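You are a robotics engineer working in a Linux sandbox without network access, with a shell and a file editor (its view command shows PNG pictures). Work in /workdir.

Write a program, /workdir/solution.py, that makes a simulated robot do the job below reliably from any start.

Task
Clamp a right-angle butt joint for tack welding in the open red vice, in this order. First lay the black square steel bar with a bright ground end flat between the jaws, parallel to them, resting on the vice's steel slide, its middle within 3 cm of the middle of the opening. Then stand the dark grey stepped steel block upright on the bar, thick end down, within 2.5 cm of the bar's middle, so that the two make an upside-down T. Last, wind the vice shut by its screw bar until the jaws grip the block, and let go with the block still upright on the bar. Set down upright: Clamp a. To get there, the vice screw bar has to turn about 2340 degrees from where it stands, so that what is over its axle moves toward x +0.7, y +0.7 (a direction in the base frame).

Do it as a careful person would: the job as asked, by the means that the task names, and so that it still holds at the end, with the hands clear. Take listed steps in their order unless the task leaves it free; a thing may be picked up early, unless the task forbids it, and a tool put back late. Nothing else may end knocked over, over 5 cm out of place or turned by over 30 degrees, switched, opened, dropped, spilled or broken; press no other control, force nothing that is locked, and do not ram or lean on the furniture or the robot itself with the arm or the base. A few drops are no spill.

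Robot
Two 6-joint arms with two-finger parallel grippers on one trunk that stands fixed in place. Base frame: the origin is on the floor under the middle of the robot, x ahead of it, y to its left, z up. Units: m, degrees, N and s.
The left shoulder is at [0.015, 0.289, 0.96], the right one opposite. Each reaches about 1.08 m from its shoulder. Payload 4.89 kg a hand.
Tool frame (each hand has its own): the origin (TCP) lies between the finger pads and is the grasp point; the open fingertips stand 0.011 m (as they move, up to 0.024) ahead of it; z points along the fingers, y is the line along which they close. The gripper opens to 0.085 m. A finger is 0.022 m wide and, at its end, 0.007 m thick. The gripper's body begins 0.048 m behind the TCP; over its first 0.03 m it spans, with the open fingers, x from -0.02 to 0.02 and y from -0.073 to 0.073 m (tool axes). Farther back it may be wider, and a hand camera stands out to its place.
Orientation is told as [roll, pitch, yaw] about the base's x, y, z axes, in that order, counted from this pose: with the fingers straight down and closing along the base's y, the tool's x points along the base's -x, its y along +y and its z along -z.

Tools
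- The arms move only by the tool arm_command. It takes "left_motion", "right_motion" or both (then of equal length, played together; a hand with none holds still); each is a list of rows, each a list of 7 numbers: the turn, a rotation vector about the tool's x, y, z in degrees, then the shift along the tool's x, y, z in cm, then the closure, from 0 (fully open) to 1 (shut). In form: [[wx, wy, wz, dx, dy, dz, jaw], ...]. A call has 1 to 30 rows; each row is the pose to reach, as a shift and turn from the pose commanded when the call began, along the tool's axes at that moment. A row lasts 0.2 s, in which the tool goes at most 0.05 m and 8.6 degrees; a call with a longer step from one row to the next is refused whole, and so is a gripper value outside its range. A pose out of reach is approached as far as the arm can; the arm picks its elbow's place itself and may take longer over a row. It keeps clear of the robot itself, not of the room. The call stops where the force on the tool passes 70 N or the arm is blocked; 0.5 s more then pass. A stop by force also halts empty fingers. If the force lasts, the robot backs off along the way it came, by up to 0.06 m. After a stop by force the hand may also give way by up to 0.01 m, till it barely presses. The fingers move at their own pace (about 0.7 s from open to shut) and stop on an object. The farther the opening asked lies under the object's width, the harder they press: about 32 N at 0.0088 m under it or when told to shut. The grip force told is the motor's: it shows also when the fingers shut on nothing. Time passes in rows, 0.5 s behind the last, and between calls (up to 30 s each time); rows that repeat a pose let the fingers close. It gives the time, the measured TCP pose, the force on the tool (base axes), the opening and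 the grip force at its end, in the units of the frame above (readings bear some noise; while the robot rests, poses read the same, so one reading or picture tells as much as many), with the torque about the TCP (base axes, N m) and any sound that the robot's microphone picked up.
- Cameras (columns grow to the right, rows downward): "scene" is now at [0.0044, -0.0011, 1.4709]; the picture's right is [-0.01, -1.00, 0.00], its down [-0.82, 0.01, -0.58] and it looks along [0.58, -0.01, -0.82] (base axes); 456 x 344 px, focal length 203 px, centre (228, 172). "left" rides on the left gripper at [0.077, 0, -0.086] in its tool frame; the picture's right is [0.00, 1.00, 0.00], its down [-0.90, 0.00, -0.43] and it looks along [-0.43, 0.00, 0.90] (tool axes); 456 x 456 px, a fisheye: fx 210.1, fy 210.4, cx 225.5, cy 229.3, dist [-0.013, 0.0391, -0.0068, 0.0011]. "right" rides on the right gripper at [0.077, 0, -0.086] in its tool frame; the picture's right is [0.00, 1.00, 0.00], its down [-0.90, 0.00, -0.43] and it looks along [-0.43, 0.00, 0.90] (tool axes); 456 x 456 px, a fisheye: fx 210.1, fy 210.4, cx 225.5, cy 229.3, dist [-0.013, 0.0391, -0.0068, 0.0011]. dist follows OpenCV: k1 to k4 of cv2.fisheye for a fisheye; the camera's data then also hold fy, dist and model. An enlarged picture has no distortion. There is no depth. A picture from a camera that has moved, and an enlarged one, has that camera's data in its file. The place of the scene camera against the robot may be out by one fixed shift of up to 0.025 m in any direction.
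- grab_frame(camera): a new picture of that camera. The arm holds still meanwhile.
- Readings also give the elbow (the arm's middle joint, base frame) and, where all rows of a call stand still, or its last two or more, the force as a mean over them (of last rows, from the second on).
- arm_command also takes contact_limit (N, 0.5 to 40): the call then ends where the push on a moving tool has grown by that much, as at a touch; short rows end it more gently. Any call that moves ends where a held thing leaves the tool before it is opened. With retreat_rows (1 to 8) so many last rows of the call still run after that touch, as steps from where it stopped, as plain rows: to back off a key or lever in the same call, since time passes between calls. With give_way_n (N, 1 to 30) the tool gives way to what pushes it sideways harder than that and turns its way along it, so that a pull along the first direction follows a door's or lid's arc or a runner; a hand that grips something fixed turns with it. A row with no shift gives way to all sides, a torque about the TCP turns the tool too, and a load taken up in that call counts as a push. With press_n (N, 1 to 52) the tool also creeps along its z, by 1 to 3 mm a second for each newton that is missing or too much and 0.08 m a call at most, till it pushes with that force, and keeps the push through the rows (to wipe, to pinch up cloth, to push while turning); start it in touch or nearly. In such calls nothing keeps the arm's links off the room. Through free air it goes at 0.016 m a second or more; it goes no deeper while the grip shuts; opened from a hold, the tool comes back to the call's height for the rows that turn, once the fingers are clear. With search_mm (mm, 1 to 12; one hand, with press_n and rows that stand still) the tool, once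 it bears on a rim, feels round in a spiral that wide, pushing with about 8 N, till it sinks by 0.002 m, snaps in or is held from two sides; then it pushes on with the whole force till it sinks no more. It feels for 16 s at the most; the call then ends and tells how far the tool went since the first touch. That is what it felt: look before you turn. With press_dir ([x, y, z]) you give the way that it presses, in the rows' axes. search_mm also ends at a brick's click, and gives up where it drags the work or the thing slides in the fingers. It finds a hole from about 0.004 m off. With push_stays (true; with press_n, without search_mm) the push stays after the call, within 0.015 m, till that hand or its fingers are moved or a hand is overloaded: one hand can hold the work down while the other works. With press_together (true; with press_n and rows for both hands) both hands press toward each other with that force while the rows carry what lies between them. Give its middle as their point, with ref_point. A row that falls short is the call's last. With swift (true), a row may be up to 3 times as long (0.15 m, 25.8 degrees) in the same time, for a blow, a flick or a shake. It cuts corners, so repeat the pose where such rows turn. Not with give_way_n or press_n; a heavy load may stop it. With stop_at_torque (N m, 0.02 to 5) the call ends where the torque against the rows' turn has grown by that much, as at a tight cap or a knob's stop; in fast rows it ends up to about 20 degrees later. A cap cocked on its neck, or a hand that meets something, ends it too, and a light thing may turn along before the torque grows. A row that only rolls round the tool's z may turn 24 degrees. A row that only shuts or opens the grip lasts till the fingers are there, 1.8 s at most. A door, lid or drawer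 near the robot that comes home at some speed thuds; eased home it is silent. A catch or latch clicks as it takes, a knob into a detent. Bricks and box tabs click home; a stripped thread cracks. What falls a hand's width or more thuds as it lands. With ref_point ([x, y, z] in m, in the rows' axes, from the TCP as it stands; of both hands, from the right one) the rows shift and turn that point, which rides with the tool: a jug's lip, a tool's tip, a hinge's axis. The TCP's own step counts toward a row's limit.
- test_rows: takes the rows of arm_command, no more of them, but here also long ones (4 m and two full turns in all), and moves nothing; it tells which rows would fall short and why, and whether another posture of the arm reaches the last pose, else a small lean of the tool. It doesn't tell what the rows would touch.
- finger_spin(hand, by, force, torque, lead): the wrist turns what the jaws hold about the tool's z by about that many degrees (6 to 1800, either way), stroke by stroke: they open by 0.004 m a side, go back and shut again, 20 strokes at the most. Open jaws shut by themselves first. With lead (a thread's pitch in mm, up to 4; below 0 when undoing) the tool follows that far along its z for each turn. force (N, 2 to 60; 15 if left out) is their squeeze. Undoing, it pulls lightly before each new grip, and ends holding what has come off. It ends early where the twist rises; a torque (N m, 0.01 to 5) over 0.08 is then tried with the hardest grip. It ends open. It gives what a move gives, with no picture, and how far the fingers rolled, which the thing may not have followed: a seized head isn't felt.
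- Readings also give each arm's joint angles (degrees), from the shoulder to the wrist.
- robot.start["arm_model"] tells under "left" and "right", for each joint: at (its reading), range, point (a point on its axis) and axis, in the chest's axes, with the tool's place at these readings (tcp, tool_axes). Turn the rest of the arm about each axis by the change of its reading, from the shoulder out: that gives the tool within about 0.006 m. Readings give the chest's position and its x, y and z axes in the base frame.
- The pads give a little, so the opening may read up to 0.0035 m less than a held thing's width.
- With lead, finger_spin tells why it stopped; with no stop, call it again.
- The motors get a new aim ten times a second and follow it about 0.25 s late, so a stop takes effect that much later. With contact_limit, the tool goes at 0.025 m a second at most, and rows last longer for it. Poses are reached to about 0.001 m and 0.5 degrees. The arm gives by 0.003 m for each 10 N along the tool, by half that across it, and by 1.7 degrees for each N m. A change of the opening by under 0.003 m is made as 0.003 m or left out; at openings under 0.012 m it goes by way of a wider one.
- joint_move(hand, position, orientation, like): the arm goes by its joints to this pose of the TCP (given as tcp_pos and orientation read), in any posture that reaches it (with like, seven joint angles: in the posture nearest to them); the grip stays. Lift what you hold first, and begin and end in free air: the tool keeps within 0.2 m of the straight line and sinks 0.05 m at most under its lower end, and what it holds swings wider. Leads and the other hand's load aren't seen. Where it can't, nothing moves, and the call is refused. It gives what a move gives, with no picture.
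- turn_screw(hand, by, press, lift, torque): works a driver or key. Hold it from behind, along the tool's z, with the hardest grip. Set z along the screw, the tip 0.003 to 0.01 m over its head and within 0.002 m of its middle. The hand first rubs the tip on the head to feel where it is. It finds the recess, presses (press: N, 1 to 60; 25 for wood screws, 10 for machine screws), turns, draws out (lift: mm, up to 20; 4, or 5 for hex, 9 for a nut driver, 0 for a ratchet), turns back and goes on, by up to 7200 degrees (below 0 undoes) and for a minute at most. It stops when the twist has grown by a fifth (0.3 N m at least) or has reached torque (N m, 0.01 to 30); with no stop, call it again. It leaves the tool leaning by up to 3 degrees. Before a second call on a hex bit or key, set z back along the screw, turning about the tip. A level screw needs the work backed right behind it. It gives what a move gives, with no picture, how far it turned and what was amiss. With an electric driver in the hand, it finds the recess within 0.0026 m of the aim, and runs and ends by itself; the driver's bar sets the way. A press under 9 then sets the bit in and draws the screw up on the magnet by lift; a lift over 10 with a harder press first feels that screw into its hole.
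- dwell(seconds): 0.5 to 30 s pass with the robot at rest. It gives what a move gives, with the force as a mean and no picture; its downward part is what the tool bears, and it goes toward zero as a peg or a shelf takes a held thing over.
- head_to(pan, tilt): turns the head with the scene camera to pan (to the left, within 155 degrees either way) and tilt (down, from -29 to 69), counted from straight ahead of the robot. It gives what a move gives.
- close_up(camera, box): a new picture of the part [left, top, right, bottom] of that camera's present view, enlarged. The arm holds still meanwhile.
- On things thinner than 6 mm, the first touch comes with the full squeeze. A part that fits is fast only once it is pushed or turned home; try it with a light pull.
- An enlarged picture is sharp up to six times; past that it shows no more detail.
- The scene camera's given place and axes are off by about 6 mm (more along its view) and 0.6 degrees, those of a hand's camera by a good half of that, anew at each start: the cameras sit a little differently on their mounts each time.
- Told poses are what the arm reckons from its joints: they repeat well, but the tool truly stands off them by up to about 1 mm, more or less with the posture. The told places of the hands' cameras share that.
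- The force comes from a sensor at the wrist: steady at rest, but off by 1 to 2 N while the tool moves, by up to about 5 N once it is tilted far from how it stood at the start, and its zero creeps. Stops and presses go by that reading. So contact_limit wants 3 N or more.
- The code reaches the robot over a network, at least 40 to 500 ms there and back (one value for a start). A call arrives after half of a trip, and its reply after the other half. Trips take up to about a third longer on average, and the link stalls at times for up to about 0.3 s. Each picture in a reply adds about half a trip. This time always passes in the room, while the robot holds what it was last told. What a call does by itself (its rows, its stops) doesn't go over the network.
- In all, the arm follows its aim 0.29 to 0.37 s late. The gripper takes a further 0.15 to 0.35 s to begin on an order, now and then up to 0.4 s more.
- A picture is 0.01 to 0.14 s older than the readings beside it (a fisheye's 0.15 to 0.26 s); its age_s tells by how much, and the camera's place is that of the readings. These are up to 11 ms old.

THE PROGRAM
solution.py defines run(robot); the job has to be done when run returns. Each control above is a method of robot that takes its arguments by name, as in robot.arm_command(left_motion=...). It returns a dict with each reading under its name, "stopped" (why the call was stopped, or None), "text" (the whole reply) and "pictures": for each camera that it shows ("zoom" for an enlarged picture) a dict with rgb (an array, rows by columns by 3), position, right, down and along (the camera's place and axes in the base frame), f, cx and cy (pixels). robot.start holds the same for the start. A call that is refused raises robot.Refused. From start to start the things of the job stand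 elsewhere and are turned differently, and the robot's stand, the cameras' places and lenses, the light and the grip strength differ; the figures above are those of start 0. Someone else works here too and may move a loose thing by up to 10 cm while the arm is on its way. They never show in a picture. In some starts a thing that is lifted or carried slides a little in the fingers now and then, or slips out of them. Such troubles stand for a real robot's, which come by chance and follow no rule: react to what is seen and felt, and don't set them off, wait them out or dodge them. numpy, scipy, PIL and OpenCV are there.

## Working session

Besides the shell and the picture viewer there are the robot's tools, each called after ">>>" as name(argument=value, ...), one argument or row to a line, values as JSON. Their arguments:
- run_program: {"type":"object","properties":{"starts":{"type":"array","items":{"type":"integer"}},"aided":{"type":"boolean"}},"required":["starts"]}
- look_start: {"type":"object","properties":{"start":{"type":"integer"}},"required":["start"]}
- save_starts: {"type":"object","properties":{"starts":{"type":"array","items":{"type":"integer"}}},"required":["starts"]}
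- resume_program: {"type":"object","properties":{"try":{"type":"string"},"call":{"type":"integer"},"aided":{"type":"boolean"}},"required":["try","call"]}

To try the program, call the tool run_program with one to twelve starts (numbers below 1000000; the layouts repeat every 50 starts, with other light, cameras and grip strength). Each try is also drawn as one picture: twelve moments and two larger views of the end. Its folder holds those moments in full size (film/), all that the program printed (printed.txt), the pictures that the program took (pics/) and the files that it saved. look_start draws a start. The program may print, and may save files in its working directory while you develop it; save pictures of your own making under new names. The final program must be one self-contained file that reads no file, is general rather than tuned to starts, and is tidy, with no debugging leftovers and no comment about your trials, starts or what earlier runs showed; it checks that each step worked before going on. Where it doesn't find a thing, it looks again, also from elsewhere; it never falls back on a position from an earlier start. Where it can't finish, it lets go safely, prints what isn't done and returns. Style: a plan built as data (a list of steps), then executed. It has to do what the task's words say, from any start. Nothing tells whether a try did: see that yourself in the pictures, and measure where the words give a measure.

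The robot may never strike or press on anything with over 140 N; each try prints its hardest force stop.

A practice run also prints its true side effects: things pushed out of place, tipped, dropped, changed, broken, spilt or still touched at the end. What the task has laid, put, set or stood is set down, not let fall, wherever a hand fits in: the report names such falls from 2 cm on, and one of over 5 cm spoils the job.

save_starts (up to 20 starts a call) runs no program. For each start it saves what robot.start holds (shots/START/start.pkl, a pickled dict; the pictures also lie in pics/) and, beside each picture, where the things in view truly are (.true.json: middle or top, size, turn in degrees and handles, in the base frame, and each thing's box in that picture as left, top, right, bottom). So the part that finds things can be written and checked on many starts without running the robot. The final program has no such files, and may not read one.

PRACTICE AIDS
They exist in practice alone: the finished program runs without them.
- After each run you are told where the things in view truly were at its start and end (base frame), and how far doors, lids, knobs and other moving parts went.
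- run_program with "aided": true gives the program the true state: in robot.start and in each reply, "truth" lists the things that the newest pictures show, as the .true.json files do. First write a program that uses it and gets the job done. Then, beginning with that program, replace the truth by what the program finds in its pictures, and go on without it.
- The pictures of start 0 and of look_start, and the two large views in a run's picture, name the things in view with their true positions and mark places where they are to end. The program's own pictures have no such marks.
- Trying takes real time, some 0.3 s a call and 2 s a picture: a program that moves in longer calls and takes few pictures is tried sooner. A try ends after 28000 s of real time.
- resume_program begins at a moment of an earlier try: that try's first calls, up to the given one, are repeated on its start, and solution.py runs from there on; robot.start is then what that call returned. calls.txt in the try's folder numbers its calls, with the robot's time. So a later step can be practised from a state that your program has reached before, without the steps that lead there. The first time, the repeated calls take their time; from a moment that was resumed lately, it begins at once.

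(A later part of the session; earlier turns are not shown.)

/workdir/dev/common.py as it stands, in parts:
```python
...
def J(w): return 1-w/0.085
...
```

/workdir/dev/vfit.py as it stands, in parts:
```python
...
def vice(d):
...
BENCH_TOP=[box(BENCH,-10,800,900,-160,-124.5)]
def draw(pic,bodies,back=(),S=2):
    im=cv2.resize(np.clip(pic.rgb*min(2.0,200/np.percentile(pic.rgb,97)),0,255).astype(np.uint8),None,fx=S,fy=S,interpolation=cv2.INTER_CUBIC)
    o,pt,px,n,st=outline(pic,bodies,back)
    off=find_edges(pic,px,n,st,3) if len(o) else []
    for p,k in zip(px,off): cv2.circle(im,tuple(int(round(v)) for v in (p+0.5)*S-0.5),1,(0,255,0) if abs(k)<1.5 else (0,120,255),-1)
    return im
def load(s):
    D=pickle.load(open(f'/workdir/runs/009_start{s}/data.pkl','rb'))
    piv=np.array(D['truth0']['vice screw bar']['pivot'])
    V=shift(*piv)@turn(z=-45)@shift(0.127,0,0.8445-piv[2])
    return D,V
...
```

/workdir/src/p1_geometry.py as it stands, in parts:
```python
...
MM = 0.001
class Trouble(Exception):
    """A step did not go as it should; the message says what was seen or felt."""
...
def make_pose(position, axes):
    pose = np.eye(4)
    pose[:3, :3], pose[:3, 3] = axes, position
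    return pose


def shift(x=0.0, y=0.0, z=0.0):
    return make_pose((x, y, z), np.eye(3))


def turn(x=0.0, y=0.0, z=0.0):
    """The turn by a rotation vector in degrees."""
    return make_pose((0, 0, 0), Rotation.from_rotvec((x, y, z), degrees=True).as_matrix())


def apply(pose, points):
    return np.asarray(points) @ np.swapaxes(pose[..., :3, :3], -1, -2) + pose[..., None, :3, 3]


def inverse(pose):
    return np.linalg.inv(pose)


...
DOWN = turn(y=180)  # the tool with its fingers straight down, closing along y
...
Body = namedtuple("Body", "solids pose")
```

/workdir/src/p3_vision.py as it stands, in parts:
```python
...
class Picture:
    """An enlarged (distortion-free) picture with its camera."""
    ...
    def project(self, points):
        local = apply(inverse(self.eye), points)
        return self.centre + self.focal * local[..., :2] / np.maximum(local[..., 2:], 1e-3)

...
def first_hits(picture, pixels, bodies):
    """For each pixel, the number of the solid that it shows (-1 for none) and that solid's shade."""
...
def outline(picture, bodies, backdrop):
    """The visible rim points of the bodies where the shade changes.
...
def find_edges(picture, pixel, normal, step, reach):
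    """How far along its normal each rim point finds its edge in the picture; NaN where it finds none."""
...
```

```bash
cd /workdir; cat > src/p4_arm.py <<'E'


# --------------------------------------------------------------------------- the arms

OPEN, SHUT = 0.085, 0.0


def hand_pose(position, yaw, lean=0.0):
    """The tool at a position, facing along yaw, its fingers leaning that way from straight down."""
    return shift(*position) @ turn(z=yaw) @ turn(y=-lean) @ DOWN


def split(poses):
    """Tool poses as position, lean (a rotation vector) and roll; blending these never winds up the wrist."""
    fingers = poses[:, :3, 2]
    lean = np.cross((0, 0, -1), fingers) / np.sinc(np.arccos(np.clip(-fingers[:, 2:], -1, 1)) / np.pi)
    level = Rotation.from_rotvec(-lean).as_matrix() @ poses[:, :3, :3]
    return np.column_stack([poses[:, :3, 3], lean, np.arctan2(-level[:, 1, 0], -level[:, 0, 0])])


def join(values):
    poses = np.tile(DOWN, (len(values), 1, 1))
    turned = Rotation.from_rotvec(values[:, 3:6]) * Rotation.from_rotvec(values[:, 6:] * (0, 0, 1))
    poses[:, :3, :3], poses[:, :3, 3] = turned.as_matrix() @ DOWN[:3, :3], values[:, :3]
    return poses


def line(start, goal, step, degrees=7.0):
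    """Poses from start (left out) to goal, no farther apart than a step and so many degrees."""
    first, last = split(np.array([start, goal]))
    way = last - first
    angle = np.degrees(np.linalg.norm(way[3:6]) + abs(way[6]))
    count = int(max(np.linalg.norm(way[:3]) / step, angle / degrees)) + 1
    return list(join(first + np.arange(1, count + 1)[:, None] / count * way))


class Linkage:
    """An arm's kinematics, worked for many postures at once."""

    def __init__(self, start, side):
        model = start["arm_model"][side]
        chest = make_pose(start["chest position"], np.transpose(start["chest axes"]))
        self.joints = np.flatnonzero(np.any(model["axis"], axis=1))
        self.zero = np.array(model["at"])[self.joints]
        self.low, self.high = (np.array(model["range"])[self.joints] + (4, -4)).T
        self.points = apply(chest, model["point"])[self.joints]
        self.axes = np.array(model["axis"])[self.joints] @ chest[:3, :3].T
        self.tool = chest @ make_pose(model["tcp"], np.transpose(model["tool_axes"]))

    def forward(self, angles):
        """The tool's poses, and a point on each joint's axis with that axis."""
        pose, points, axes = np.tile(np.eye(4), (len(angles), 1, 1)), [], []
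        for point, axis, angle in zip(self.points, self.axes, (angles - self.zero).T):
            points.append(apply(pose, [point])[:, 0])
            axes.append(pose[:, :3, :3] @ axis)
            step = np.tile(np.eye(4), (len(angles), 1, 1))
            step[:, :3, :3] = Rotation.from_rotvec(angle[:, None] * axis, degrees=True).as_matrix()
            step[:, :3, 3] = point - step[:, :3, :3] @ point
            pose = pose @ step
        return pose @ self.tool, np.stack(points, axis=1), np.stack(axes, axis=1)

    def solve(self, goals, angles):
        """Joint angles for the goals, sought from nearby ones, and whether each goal is met."""
        for _ in range(8):
            tool, points, axes = self.forward(angles)
            twist = Rotation.from_matrix(goals[:, :3, :3] @ np.swapaxes(tool[:, :3, :3], 1, 2)).as_rotvec()
            error = np.column_stack([goals[:, :3, 3] - tool[:, :3, 3], 0.3 * twist])
            rates = np.concatenate([np.cross(axes, tool[:, None, :3, 3] - points), 0.3 * axes], axis=2)
            change = np.linalg.solve(rates @ np.swapaxes(rates, 1, 2) + 2e-4 * np.eye(6), rates @ error[..., None])
            angles = np.clip(angles + np.clip(np.degrees(change[..., 0]), -25, 25), self.low, self.high)
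        return angles, np.linalg.norm(error, axis=1) < MM


class Arm:
    """One arm with its gripper and camera, moved by poses in the base frame."""

    def __init__(self, robot, side):
        self.robot, self.side = robot, side
        self.linkage = Linkage(robot.start, side)
        self.opening = OPEN
        self.mount = np.eye(4)  # where the camera truly sits, from where it is told to
        self.lens = robot.start["pictures"][side]
        self.note(robot.start)

    def note(self, reply):
        told = {key[len(self.side) + 1:]: value for key, value in reply.items() if key.startswith(self.side + "_")}
        axes = Rotation.from_euler("xyz", told["orientation"], degrees=True).as_matrix() @ DOWN[:3, :3]
        self.pose = make_pose(told["tcp_pos"], axes)
        self.force, self.width = np.array(told["force"]), told["gripper_width"]
        self.angles = np.array(told["joint angles"])[self.linkage.joints]

    def motion(self, poses):
        steps = inverse(self.pose) @ np.array(poses)
        rows = np.column_stack([Rotation.from_matrix(steps[:, :3, :3]).as_rotvec(degrees=True),
                                100 * steps[:, :3, 3], np.full(len(steps), 1 - self.opening / OPEN)])
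        return {self.side + "_motion": rows.tolist()}

    def reaches(self, route):
        """Whether the robot finds the whole route within reach and clear of itself."""
        poses = [pose for start, goal in zip([self.pose, *route], route) for pose in line(start, goal, 1.0, 90.0)]
        return "every row is in reach" in self.robot.test_rows(**self.motion(poses))["text"]

    def play(self, poses, **options):
        """Run through the poses. Tells whether a touch that was asked for ended the motion."""
        for first in range(0, len(poses), 30):
            reply = self.robot.arm_command(**self.motion(poses[first:first + 30]), **options)
            self.note(reply)
            if reply["stopped"]:
                if "as much as was asked" in reply["stopped"]:
                    return True
                raise Trouble(reply["stopped"])
        return False

    def move(self, goal, step=0.04):
        self.play(line(self.pose, goal, step))
        if np.linalg.norm(self.pose[:3, 3] - goal[:3, 3]) > 0.01:
            raise Trouble(f"the {self.side} hand fell short of its goal")

    def feel(self, goal, limit, step=0.004):
        """Go slowly toward the goal; tells whether the hand met something on the way."""
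        return self.play(line(self.pose, goal, step, 2.0), contact_limit=limit)

    def grip(self, opening):
        self.opening = opening
        self.play([self.pose])

    def look(self, target, degrees):
        """An enlarged picture that spans so many degrees to each side of a point."""
        self.note(self.robot.dwell(seconds=0.5))
        start = self.robot.start
        axes = Rotation.from_euler("xyz", start[self.side + "_orientation"], degrees=True).as_matrix() @ DOWN[:3, :3]
        eye = self.pose @ inverse(make_pose(start[self.side + "_tcp_pos"], axes)) @ Picture(self.lens, self.side).told
        x, y, z = apply(inverse(eye), [target])[0]
        middle = np.array([self.lens["cx"], self.lens["cy"]]) + self.lens["f"] * np.arctan2((x, y), z)
        half = self.lens["f"] * np.radians(degrees)
        frame = np.clip([*(middle - half), *(middle + half)], 0, len(self.lens["rgb"]) - 1)
        reply = self.robot.close_up(camera=self.side, box=[int(value) for value in frame])
        picture = Picture(reply["pictures"]["zoom"], self.side)
        picture.eye = picture.told @ self.mount
        return picture
E
cat > dev/gather2.py <<'E'
import pickle
class Rec:
    def __init__(s,r): s.r=r; s.start=r.start; s.Refused=r.Refused; s.last=None
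    def __getattr__(s,n):
        f=getattr(s.r,n)
        def g(**k):
            s.last=f(**k); return s.last
        return g
def run(robot):
    robot=Rec(robot)
    T={t['name']:t for t in robot.start['truth']}
    piv=np.array(T['vice screw bar']['pivot']); V=shift(*piv)@turn(z=-45)@shift(0.127,0,0.8445-piv[2])
    L=Arm(robot,'left'); R=Arm(robot,'right'); pics={}
    def park(A): A.move(hand_pose((0.38,0.52*(1 if A is L else -1),1.13),0))
    def view(A,name,target,yaw,lean,d,deg,roll=0):
        P=V@shift(*target)@turn(z=yaw)@turn(x=roll)@hand_pose((0,0,0),0,lean)@shift(z=-d)
        if not A.reaches([P]): print('unreachable',name); return
        A.move(P); A.look(apply(V,[target])[0],deg); p=robot.last['pictures']['zoom']; p['side']=A.side; pics[name]=p
    park(R); park(L)
    robot.head_to(pan=0,tilt=48); pics['scene']=robot.grab_frame(camera='scene')['pictures']['scene']
    c=(-0.015,0,-0.02)
    for A,hs in ((L,(-90,0,90)),(R,(180,90,0))):
        for i,h in enumerate(hs):
            view(A,f'cal_{A.side}{i}',c,h,0,0.17,29)
            view(A,f'tilt_{A.side}{i}',c,h,(25,-20,25)[i],0.17,29)
        if A is L:
            for i,(t,lean,d) in enumerate((((0.16,0,-0.1245),15,0.37),((0.16,0.24,-0.1245),15,0.37),((0.16,0.48,-0.1245),15,0.37),((0.25,0.12,-0.1245),-10,0.38))):
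                view(A,f'survey{i}',t,0,lean,d,36)
        park(A)
    pickle.dump({'pics':pics,'truth0':T},open('data.pkl','wb'))
E
cat src/p1_geometry.py src/p3_vision.py src/p4_arm.py dev/gather2.py > solution.py
```

```text
(no output)
```

>>> run_program(
  starts=[0,10,19,22,24,32,35,38],
  aided=true,
)

```text
start 0: the program ran to its end; ended at 77 s after 64 calls; force stops 0; side effects: none; picture: runs/010_start0/film.png
truly, at the start (base frame, m): ground steel billet middle [0.828, -0.255, 0.736], turned -45.0 degrees; vice jaw middle [0.544, -0.007, 0.79], slid to 0.07 (shut 0.0, open 0.08); spare clamp jaw middle [0.794, 0.11, 0.763], turned -76.0 degrees; vice screw bar middle [0.491, 0.046, 0.766], turned to 4200.0 degrees (shut 0.0, open 200.0); current dial middle [0.846, -0.337, 0.83], turned to 0.0 degrees (shut 0.0, open 180.0); welder power switch middle [0.916, -0.266, 0.83], turned to 0.0 degrees (shut 0.0, open 90.0); hand welding shield middle [1.025, -0.459, 1.039], turned -135.0 degrees
truly, at the end (base frame, m): ground steel billet middle [0.828, -0.255, 0.736], turned -45.0 degrees; vice jaw middle [0.544, -0.007, 0.79], slid to 0.07 (shut 0.0, open 0.08); spare clamp jaw middle [0.794, 0.11, 0.763], turned -76.0 degrees; vice screw bar middle [0.491, 0.046, 0.766], turned to 4200.0 degrees (shut 0.0, open 200.0)
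truly, parts that move: vice jaw slides from 0 (shut) to 80 (open) mm: 70 at the start, 70 to 70 on the way, 70 at the end; vice screw bar turns from 0 (shut) to 200 (open) degrees: 4200 at the start, 4200 to 4200 on the way, 4200 at the end; current dial turns from 0 (shut) to 180 (open) degrees: 0 at the start, 0 to 0 on the way, 0 at the end; welder power switch turns from 0 (shut) to 90 (open) degrees: 0 at the start, 0 to 0 on the way, 0 at the end; welding tool arm slides from 0 (shut) to 68 (open) mm: -0 at the start, -0 to -0 on the way, -0 at the end; welding arm outer link turns from 0 (shut) to -200 (open) degrees: 0 at the start, 0 to 0 on the way, 0 at the end
unreachable survey2
unreachable survey3

start 10: the program ran to its end; ended at 86 s after 67 calls; force stops 0; side effects: none; picture: runs/010_start10/film.png
truly, at the start (base frame, m): ground steel billet middle [0.762, -0.178, 0.736], turned -45.0 degrees; vice jaw middle [0.473, -0.077, 0.79], slid to 0.07 (shut 0.0, open 0.08); spare clamp jaw middle [0.655, -0.027, 0.763], turned -165.0 degrees; vice screw bar middle [0.421, -0.025, 0.766], turned to 4200.0 degrees (shut 0.0, open 200.0); current dial middle [0.775, -0.407, 0.83], turned to 0.0 degrees (shut 0.0, open 180.0); welder power switch middle [0.846, -0.336, 0.83], turned to 0.0 degrees (shut 0.0, open 90.0); hand welding shield middle [0.955, -0.53, 1.039], turned -135.0 degrees
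truly, at the end (base frame, m): ground steel billet middle [0.762, -0.178, 0.736], turned -45.0 degrees; vice jaw middle [0.473, -0.077, 0.79], slid to 0.07 (shut 0.0, open 0.08); spare clamp jaw middle [0.655, -0.027, 0.763], turned -165.0 degrees; vice screw bar middle [0.421, -0.025, 0.766], turned to 4200.0 degrees (shut 0.0, open 200.0)
truly, parts that move: vice jaw slides from 0 (shut) to 80 (open) mm: 70 at the start, 70 to 70 on the way, 70 at the end; vice screw bar turns from 0 (shut) to 200 (open) degrees: 4200 at the start, 4200 to 4200 on the way, 4200 at the end; current dial turns from 0 (shut) to 180 (open) degrees: 0 at the start, 0 to 0 on the way, 0 at the end; welder power switch turns from 0 (shut) to 90 (open) degrees: 0 at the start, 0 to 0 on the way, 0 at the end; welding tool arm slides from 0 (shut) to 68 (open) mm: -0 at the start, -0 to -0 on the way, -0 at the end; welding arm outer link turns from 0 (shut) to -200 (open) degrees: 0 at the start, 0 to 0 on the way, 0 at the end; torch trigger slides from 0 (shut) to 6 (open) mm: -0 at the start, -0 to -0 on the way, -0 at the end
unreachable survey3

start 19: the program ran to its end; ended at 102 s after 67 calls; force stops 0; side effects: none; picture: runs/010_start19/film.png
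truly, at the start (base frame, m): ground steel billet middle [0.689, -0.282, 0.736], turned -45.0 degrees; vice jaw middle [0.509, -0.042, 0.79], slid to 0.07 (shut 0.0, open 0.08); spare clamp jaw middle [0.708, -0.002, 0.763], turned -141.0 degrees; vice screw bar middle [0.456, 0.011, 0.766], turned to 4200.0 degrees (shut 0.0, open 200.0); current dial middle [0.811, -0.372, 0.83], turned to 0.0 degrees (shut 0.0, open 180.0); welder power switch middle [0.881, -0.301, 0.83], turned to 0.0 degrees (shut 0.0, open 90.0); hand welding shield middle [0.99, -0.495, 1.039], turned -135.0 degrees
truly, at the end (base frame, m): ground steel billet middle [0.689, -0.282, 0.736], turned -45.0 degrees; vice jaw middle [0.509, -0.042, 0.79], slid to 0.07 (shut 0.0, open 0.08); spare clamp jaw middle [0.708, -0.002, 0.763], turned -141.0 degrees; vice screw bar middle [0.456, 0.011, 0.766], turned to 4200.0 degrees (shut 0.0, open 200.0)
truly, parts that move: vice jaw slides from 0 (shut) to 80 (open) mm: 70 at the start, 70 to 70 on the way, 70 at the end; vice screw bar turns from 0 (shut) to 200 (open) degrees: 4200 at the start, 4200 to 4200 on the way, 4200 at the end; current dial turns from 0 (shut) to 180 (open) degrees: 0 at the start, 0 to 0 on the way, 0 at the end; welder power switch turns from 0 (shut) to 90 (open) degrees: 0 at the start, 0 to 0 on the way, 0 at the end; welding tool arm slides from 0 (shut) to 68 (open) mm: -0 at the start, -0 to -0 on the way, -0 at the end; welding arm outer link turns from 0 (shut) to -200 (open) degrees: 0 at the start, 0 to 0 on the way, 0 at the end; torch trigger slides from 0 (shut) to 6 (open) mm: -0 at the start, -0 to -0 on the way, -0 at the end
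unreachable survey3

start 22: the program ran to its end; ended at 67 s after 61 calls; force stops 0; side effects: none; picture: runs/010_start22/film.png
truly, at the start (base frame, m): ground steel billet middle [0.867, 0.052, 0.736], turned -45.0 degrees; vice jaw middle [0.544, -0.077, 0.79], slid to 0.07 (shut 0.0, open 0.08); spare clamp jaw middle [0.897, 0.007, 0.763], turned 155.0 degrees; vice screw bar middle [0.491, -0.025, 0.766], turned to 4200.0 degrees (shut 0.0, open 200.0); current dial middle [0.846, -0.407, 0.83], turned to 0.0 degrees (shut 0.0, open 180.0); welder power switch middle [0.916, -0.336, 0.83], turned to 0.0 degrees (shut 0.0, open 90.0)
truly, at the end (base frame, m): ground steel billet middle [0.867, 0.052, 0.736], turned -45.0 degrees; vice jaw middle [0.544, -0.077, 0.79], slid to 0.07 (shut 0.0, open 0.08); spare clamp jaw middle [0.897, 0.007, 0.763], turned 155.0 degrees; vice screw bar middle [0.491, -0.025, 0.766], turned to 4200.0 degrees (shut 0.0, open 200.0)
truly, parts that move: vice jaw slides from 0 (shut) to 80 (open) mm: 70 at the start, 70 to 70 on the way, 70 at the end; vice screw bar turns from 0 (shut) to 200 (open) degrees: 4200 at the start, 4200 to 4200 on the way, 4200 at the end; current dial turns from 0 (shut) to 180 (open) degrees: 0 at the start, 0 to 0 on the way, 0 at the end; welder power switch turns from 0 (shut) to 90 (open) degrees: 0 at the start, 0 to 0 on the way, 0 at the end; welding tool arm slides from 0 (shut) to 68 (open) mm: -0 at the start, -0 to -0 on the way, -0 at the end; welding arm outer link turns from 0 (shut) to -200 (open) degrees: 0 at the start, 0 to 0 on the way, 0 at the end
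unreachable tilt_left1
unreachable survey2
unreachable survey3

start 24: the program ran to its end; ended at 75 s after 61 calls; force stops 0; side effects: none; picture: runs/010_start24/film.png
truly, at the start (base frame, m): ground steel billet middle [0.901, -0.084, 0.736], turned -45.0 degrees; vice jaw middle [0.544, -0.148, 0.79], slid to 0.07 (shut 0.0, open 0.08); spare clamp jaw middle [0.95, 0.067, 0.763], turned -147.0 degrees; vice screw bar middle [0.491, -0.095, 0.766], turned to 4200.0 degrees (shut 0.0, open 200.0); current dial middle [0.846, -0.478, 0.83], turned to 0.0 degrees (shut 0.0, open 180.0); welder power switch middle [0.916, -0.407, 0.83], turned to 0.0 degrees (shut 0.0, open 90.0); hand welding shield middle [1.025, -0.601, 1.039], turned -135.0 degrees
truly, at the end (base frame, m): ground steel billet middle [0.901, -0.084, 0.736], turned -45.0 degrees; vice jaw middle [0.544, -0.148, 0.79], slid to 0.07 (shut 0.0, open 0.08); spare clamp jaw middle [0.95, 0.067, 0.763], turned -147.0 degrees; vice screw bar middle [0.491, -0.095, 0.766], turned to 4200.0 degrees (shut 0.0, open 200.0)
truly, parts that move: vice jaw slides from 0 (shut) to 80 (open) mm: 70 at the start, 70 to 70 on the way, 70 at the end; vice screw bar turns from 0 (shut) to 200 (open) degrees: 4200 at the start, 4200 to 4200 on the way, 4200 at the end; current dial turns from 0 (shut) to 180 (open) degrees: 0 at the start, 0 to 0 on the way, 0 at the end; welder power switch turns from 0 (shut) to 90 (open) degrees: 0 at the start, 0 to 0 on the way, 0 at the end; welding tool arm slides from 0 (shut) to 68 (open) mm: -0 at the start, -0 to -0 on the way, -0 at the end; welding arm outer link turns from 0 (shut) to -200 (open) degrees: 0 at the start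, 0 to 0 on the way, 0 at the end
unreachable tilt_left1
unreachable survey2
unreachable survey3

start 32: the program ran to its end; ended at 77 s after 61 calls; force stops 0; side effects: none; picture: runs/010_start32/film.png
truly, at the start (base frame, m): ground steel billet middle [0.814, 0.075, 0.736], turned -45.0 degrees; vice jaw middle [0.509, -0.113, 0.79], slid to 0.07 (shut 0.0, open 0.08); spare clamp jaw middle [0.716, -0.016, 0.763], turned 67.0 degrees; vice screw bar middle [0.456, -0.06, 0.766], turned to 4200.0 degrees (shut 0.0, open 200.0); current dial middle [0.811, -0.443, 0.83], turned to 0.0 degrees (shut 0.0, open 180.0); welder power switch middle [0.881, -0.372, 0.83], turned to 0.0 degrees (shut 0.0, open 90.0); hand welding shield middle [0.99, -0.566, 1.039], turned -135.0 degrees
truly, at the end (base frame, m): ground steel billet middle [0.814, 0.075, 0.736], turned -45.0 degrees; vice jaw middle [0.509, -0.113, 0.79], slid to 0.07 (shut 0.0, open 0.08); spare clamp jaw middle [0.716, -0.016, 0.763], turned 67.0 degrees; vice screw bar middle [0.456, -0.06, 0.766], turned to 4200.0 degrees (shut 0.0, open 200.0)
truly, parts that move: vice jaw slides from 0 (shut) to 80 (open) mm: 70 at the start, 70 to 70 on the way, 70 at the end; vice screw bar turns from 0 (shut) to 200 (open) degrees: 4200 at the start, 4200 to 4200 on the way, 4200 at the end; current dial turns from 0 (shut) to 180 (open) degrees: 0 at the start, 0 to 0 on the way, 0 at the end; welder power switch turns from 0 (shut) to 90 (open) degrees: 0 at the start, 0 to 0 on the way, 0 at the end; welding tool arm slides from 0 (shut) to 68 (open) mm: -0 at the start, -0 to -0 on the way, -0 at the end; welding arm outer link turns from 0 (shut) to -200 (open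) degrees: 0 at the start, 0 to 0 on the way, 0 at the end
unreachable tilt_left1
unreachable survey2
unreachable survey3

start 35: the program ran to its end; ended at 83 s after 61 calls; force stops 0; side effects: none; picture: runs/010_start35/film.png
truly, at the start (base frame, m): ground steel billet middle [0.874, 0.143, 0.736], turned -45.0 degrees; vice jaw middle [0.544, -0.077, 0.79], slid to 0.07 (shut 0.0, open 0.08); spare clamp jaw middle [0.966, 0.161, 0.763], turned 114.0 degrees; vice screw bar middle [0.491, -0.025, 0.766], turned to 4200.0 degrees (shut 0.0, open 200.0); current dial middle [0.846, -0.407, 0.83], turned to 0.0 degrees (shut 0.0, open 180.0); welder power switch middle [0.916, -0.336, 0.83], turned to 0.0 degrees (shut 0.0, open 90.0)
truly, at the end (base frame, m): ground steel billet middle [0.874, 0.143, 0.736], turned -45.0 degrees; vice jaw middle [0.544, -0.077, 0.79], slid to 0.07 (shut 0.0, open 0.08); spare clamp jaw middle [0.966, 0.161, 0.763], turned 114.0 degrees; vice screw bar middle [0.491, -0.025, 0.766], turned to 4200.0 degrees (shut 0.0, open 200.0)
truly, parts that move: vice jaw slides from 0 (shut) to 80 (open) mm: 70 at the start, 70 to 70 on the way, 70 at the end; vice screw bar turns from 0 (shut) to 200 (open) degrees: 4200 at the start, 4200 to 4200 on the way, 4200 at the end; current dial turns from 0 (shut) to 180 (open) degrees: 0 at the start, 0 to 0 on the way, 0 at the end; welder power switch turns from 0 (shut) to 90 (open) degrees: 0 at the start, 0 to 0 on the way, 0 at the end; welding tool arm slides from 0 (shut) to 68 (open) mm: -0 at the start, -0 to -0 on the way, -0 at the end; welding arm outer link turns from 0 (shut) to -200 (open) degrees: 0 at the start, 0 to 0 on the way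, 0 at the end
unreachable tilt_left1
unreachable survey2
unreachable survey3

start 38: the program ran to its end; ended at 80 s after 61 calls; force stops 0; side effects: none; picture: runs/010_start38/film.png
truly, at the start (base frame, m): ground steel billet middle [0.642, -0.286, 0.736], turned -45.0 degrees; vice jaw middle [0.509, -0.113, 0.79], slid to 0.07 (shut 0.0, open 0.08); spare clamp jaw middle [0.738, -0.138, 0.763], turned 20.0 degrees; vice screw bar middle [0.456, -0.06, 0.766], turned to 4200.0 degrees (shut 0.0, open 200.0); current dial middle [0.811, -0.443, 0.83], turned to 0.0 degrees (shut 0.0, open 180.0); welder power switch middle [0.881, -0.372, 0.83], turned to 0.0 degrees (shut 0.0, open 90.0)
truly, at the end (base frame, m): ground steel billet middle [0.642, -0.286, 0.736], turned -45.0 degrees; vice jaw middle [0.509, -0.113, 0.79], slid to 0.07 (shut 0.0, open 0.08); spare clamp jaw middle [0.738, -0.138, 0.763], turned 20.0 degrees; vice screw bar middle [0.456, -0.06, 0.766], turned to 4200.0 degrees (shut 0.0, open 200.0)
truly, parts that move: vice jaw slides from 0 (shut) to 80 (open) mm: 70 at the start, 70 to 70 on the way, 70 at the end; vice screw bar turns from 0 (shut) to 200 (open) degrees: 4200 at the start, 4200 to 4200 on the way, 4200 at the end; current dial turns from 0 (shut) to 180 (open) degrees: 0 at the start, 0 to 0 on the way, 0 at the end; welder power switch turns from 0 (shut) to 90 (open) degrees: 0 at the start, 0 to 0 on the way, 0 at the end; welding tool arm slides from 0 (shut) to 68 (open) mm: -0 at the start, -0 to -0 on the way, -0 at the end; welding arm outer link turns from 0 (shut) to -200 (open) degrees: 0 at the start, 0 to 0 on the way, 0 at the end
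unreachable tilt_left1
unreachable survey2
unreachable survey3
```

```bash
cd /workdir; cat > dev/vdims.py <<'E'
import sys,pickle,glob,numpy as np,time
sys.path.insert(0,'/workdir/dev')
from vfit import *
import vfit
D1=dict(pt=6.5,ph=70,pb=-19, wx=23,wt=-0.6,wb=-19.5,wh=70, fx=31,fh=37, ax=100,ah=38,az=-33, b0=-7,b1=125,bh=85,bt=-112,br=20, sh=20,
        mx=31,mh=37,m2=52,m2h=37,m2z=-48,mb=-98, mi=6,mih=37, gap=71)
try: D1.update(pickle.load(open('/workdir/dev/dims.pkl','rb')))
except Exception: pass
def loadf(f):
    D=pickle.load(open(f,'rb')); piv=np.array(D['truth0']['vice screw bar']['pivot'])
    return D,shift(*piv)@turn(z=-45)@shift(0.127,0,0.8445-piv[2])
def bary(solids,pts):
    # express each point as a blend of two corners
    C=np.vstack([s.corners for s in solids]); pairs=[];o=0
    for s in solids:
        n=len(s.corners); pairs+=[(o+i,o+j) for i in range(n) for j in range(i)]; o+=n
    return C,np.array(pairs)
def outline2(picture,bodies,back):
    # like outline, with solid numbers
    own,pt,px,n,st=outline(picture,bodies,back)
    sol,_=first_hits(picture,px-2*n,[*bodies,*back])
    return own,pt,px,n,st,sol
if __name__=='__main__':
    sets=[]
    for f in sorted(glob.glob('/workdir/runs/010_*/data.pkl')):
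        D,V=loadf(f)
        pics=[Picture(p,p['side']) for n,p in D['pics'].items() if n[:3] in('cal','til') or n in('survey0','survey1')]
        sets.append(dict(V=V,pics=pics,x=np.zeros(16),f=f))
    keys=[k for k in D1]; d=np.array([D1[k] for k in keys],float)
    sp=np.array([.0004,.0004,.0002,.05]+([.004]*3+[.4]*3)*2)
    def place(S,x,gap):
        for p in S['pics']:
            m=x[4:10] if p.camera=='left' else x[10:16]; p.eye=p.told@shift(*m[:3])@turn(*m[3:])
        W=S['V']@shift(*x[:3])@turn(z=x[3]); return np.array([W,W@shift(-gap*MM)])
    for reach in eval(sys.argv[1]):
        dd=dict(zip(keys,d)); fixed,moving=vice(dd); solids=fixed+moving
        C=[s.corners for s in solids]
        dC=[]
        for k in keys:
            f2,m2=vice({**dd,k:dd[k]+0.01}); dC.append([(s.corners-c)/0.01 for s,c in zip(f2+m2,C)])
        n=len(d)+16*len(sets); H=np.zeros((n,n)); g=np.zeros(n); allerr=[];tot=0
        for si,S in enumerate(sets):
            P=place(S,S['x'],dd['gap']); bodies=[Body(fixed,P[0]),Body(moving,P[1])]; back=[Body(BENCH_TOP,S['V']@shift(0,0.785,0))]
            for p in S['pics']:
                place(S,S['x'],dd['gap'])
                own,pt,px,nr,st,sol=outline2(p,bodies,back); tot+=len(own)
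                sc=MM*p.focal/np.linalg.norm(P[0][:3,3]-p.eye[:3,3])
                off=find_edges(p,px,nr,st,max(2,round(reach*sc))); h=np.isfinite(off)&(st[:,0]!=0)
                own,pt,px,nr,off,sol=own[h],pt[h],px[h],nr[h],off[h],sol[h]; edge=px+off[:,None]*nr; nr=nr/max(sc,1)
                dpt=np.zeros((len(keys),len(pt),3))
                for s in np.unique(sol):
                    m=np.flatnonzero(sol==s); c=C[s]; I,J=np.triu_indices(len(c),1); e=c[J]-c[I]; L=np.sum(e*e,1)+1e-18
                    t=np.clip(np.einsum('nkd,kd->nk',pt[m][:,None]-c[I],e)/L,0,1); dist=np.linalg.norm(c[I]+t[...,None]*e-pt[m][:,None],axis=2)
                    b=dist.argmin(1); tt=t[np.arange(len(m)),b][:,None]
                    for k in range(len(keys)): dpt[k,m]=dC[k][s][I[b]]*(1-tt)+dC[k][s][J[b]]*tt
                def mis(x,pt,gap):
                    P=place(S,x,gap); return np.sum((p.project(apply(P[own],pt[:,None])[:,0])-edge)*nr,1)
                e=mis(S['x'],pt,dd['gap']); allerr.append(e)
                Jd=[(mis(S['x'],pt+0.01*dpt[k],dd['gap']+0.01*(keys[k]=='gap'))-e)/0.01 for k in range(len(keys))]
                Jx=[(mis(S['x']+u,pt,dd['gap'])-e)/0.01 for u in np.diag(0.01*sp)]
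                Jm=np.array(Jd+Jx).T; idx=np.r_[np.arange(len(d)),len(d)+16*si+np.arange(16)]
                w=0.3/(1+(e/(0.25*reach))**2); H[np.ix_(idx,idx)]+=(Jm.T*w)@Jm; g[idx]+=(Jm.T*w)@e
            idx=len(d)+16*si+np.arange(16); H[idx,idx]+=1; g[idx]+=S['x']/sp
        H[np.arange(len(d)),np.arange(len(d))]+=1/4.
        st=-np.linalg.solve(H,g); d+=st[:len(d)]
        for si,S in enumerate(sets): S['x']=S['x']+sp*st[len(d)+16*si:][:16]
        e=np.concatenate(allerr); print(reach,len(e),tot,np.median(np.abs(e)).round(3),(np.abs(e)<1).mean().round(3))
    dd=dict(zip(keys,d)); print({k:round(float(v),1) for k,v in dd.items()}); print({k:round(float(v),1) for k,v in zip(keys,np.sqrt(np.diag(np.linalg.inv(H))))})
    pickle.dump(dd,open('/workdir/dev/dims.pkl','wb'))
    for S in sets: print(S['f'][14:26],np.round(S['x']*([1e3]*3+[1]+([1e3]*3+[1]*3)*2),1))
    S=sets[1]; fixed,moving=vice(dd); P=place(S,S['x'],dd['gap'])
    ims=[draw(p,[Body(fixed,P[0]),Body(moving,P[1])],[Body(BENCH_TOP,S['V']@shift(0,0.785,0))]) for p in [S['pics'][i] for i in (1,3,9,13)]]
    cv2.imwrite('/workdir/dev/m1.png',np.vstack([np.hstack(ims[:2]),np.hstack(ims[2:])])[:,:,::-1])
E
rm -f dev/dims.pkl; time python dev/vdims.py "(10,10,8,8,6,6,4,4,3,3,2,2)"
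```

```text
10 41550 52421 2.151 0.235
10 43004 51348 0.508 0.751
8 43565 52035 0.409 0.856
8 43161 51646 0.373 0.874
6 43242 51846 0.372 0.877
6 43300 51908 0.367 0.875
4 43193 51921 0.366 0.877
4 43182 51926 0.36 0.877
3 43018 51935 0.356 0.882
3 42893 51818 0.35 0.882
2 42688 51797 0.344 0.886
2 42784 51945 0.336 0.885
{'pt': 7.5, 'ph': 71.1, 'pb': -22.3, 'wx': 25.0, 'wt': -0.9, 'wb': -26.2, 'wh': 70.6, 'fx': 36.3, 'fh': 37.6, 'ax': 113.4, 'ah': 39.4, 'az': -56.6, 'b0': -8.7, 'b1': 120.2, 'bh': 84.4, 'bt': -111.8, 'br': 17.2, 'sh': 21.9, 'mx': 33.6, 'mh': 36.6, 'm2': 55.0, 'm2h': 35.3, 'm2z': -55.0, 'mb': -95.2, 'mi': 7.9, 'mih': 36.0, 'gap': 71.5}
{'pt': 0.1, 'ph': 0.1, 'pb': 0.2, 'wx': 0.1, 'wt': 0.1, 'wb': 0.2, 'wh': 0.1, 'fx': 0.1, 'fh': 0.2, 'ax': 0.1, 'ah': 0.1, 'az': 0.2, 'b0': 0.1, 'b1': 0.1, 'bh': 0.1, 'bt': 0.2, 'br': 0.2, 'sh': 0.1, 'mx': 0.1, 'mh': 0.1, 'm2': 0.1, 'm2h': 0.1, 'm2z': 0.4, 'mb': 0.3, 'mi': 0.1, 'mih': 0.1, 'gap': 0.1}
010_start0/d [ 0.5  0.1 -0.1  0.1 -0.5 -1.5  1.8  0.  -0.   0.2 -0.5 -2.5 -4.1 -0.2
 -0.1 -0.1]
010_start10/ [ 1.1 -0.  -0.2 -0.   0.3 -1.9 -0.9  0.1  0.2  0.4 -3.1  0.4  3.6  0.1
  0.   0.2]
010_start19/ [ 0.9 -0.1  0.1 -0.  -1.5 -2.7 -3.7  0.2 -0.   0.1 -0.2  2.5  0.3 -0.4
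  0.2  0.1]
010_start22/ [-0.3  0.6  0.1  0.1 -2.1 -1.1  5.3 -0.3 -0.2 -0.4  4.  -1.5  3.6  0.2
 -0.2 -0.1]
010_start24/ [ 0.5  0.4  0.1 -0.  -1.3 -2.4  4.1  0.2 -0.2 -0.3 -2.2 -0.8  4.8  0.2
  0.1 -0.4]
010_start32/ [ 1.7  0.3  0.  -0.  -1.1 -0.5 -1.   0.1  0.4  0.4  4.5 -1.6  3.9  0.2
 -0.2  0.3]
010_start35/ [ 1.3  0.7 -0.   0.   3.9  2.2 -6.   0.2 -0.   0.   1.2 -0.4 -1.9 -0.2
  0.1 -0. ]
010_start38/ [ 1.2 -0.9  0.   0.   0.1  2.7  4.1 -0.2  0.1  0.1  4.1 -2.5  4.  -0.6
 -0.1  0.2]
real	0m38.389s
user	1m11.095s
sys	0m0.236s
```

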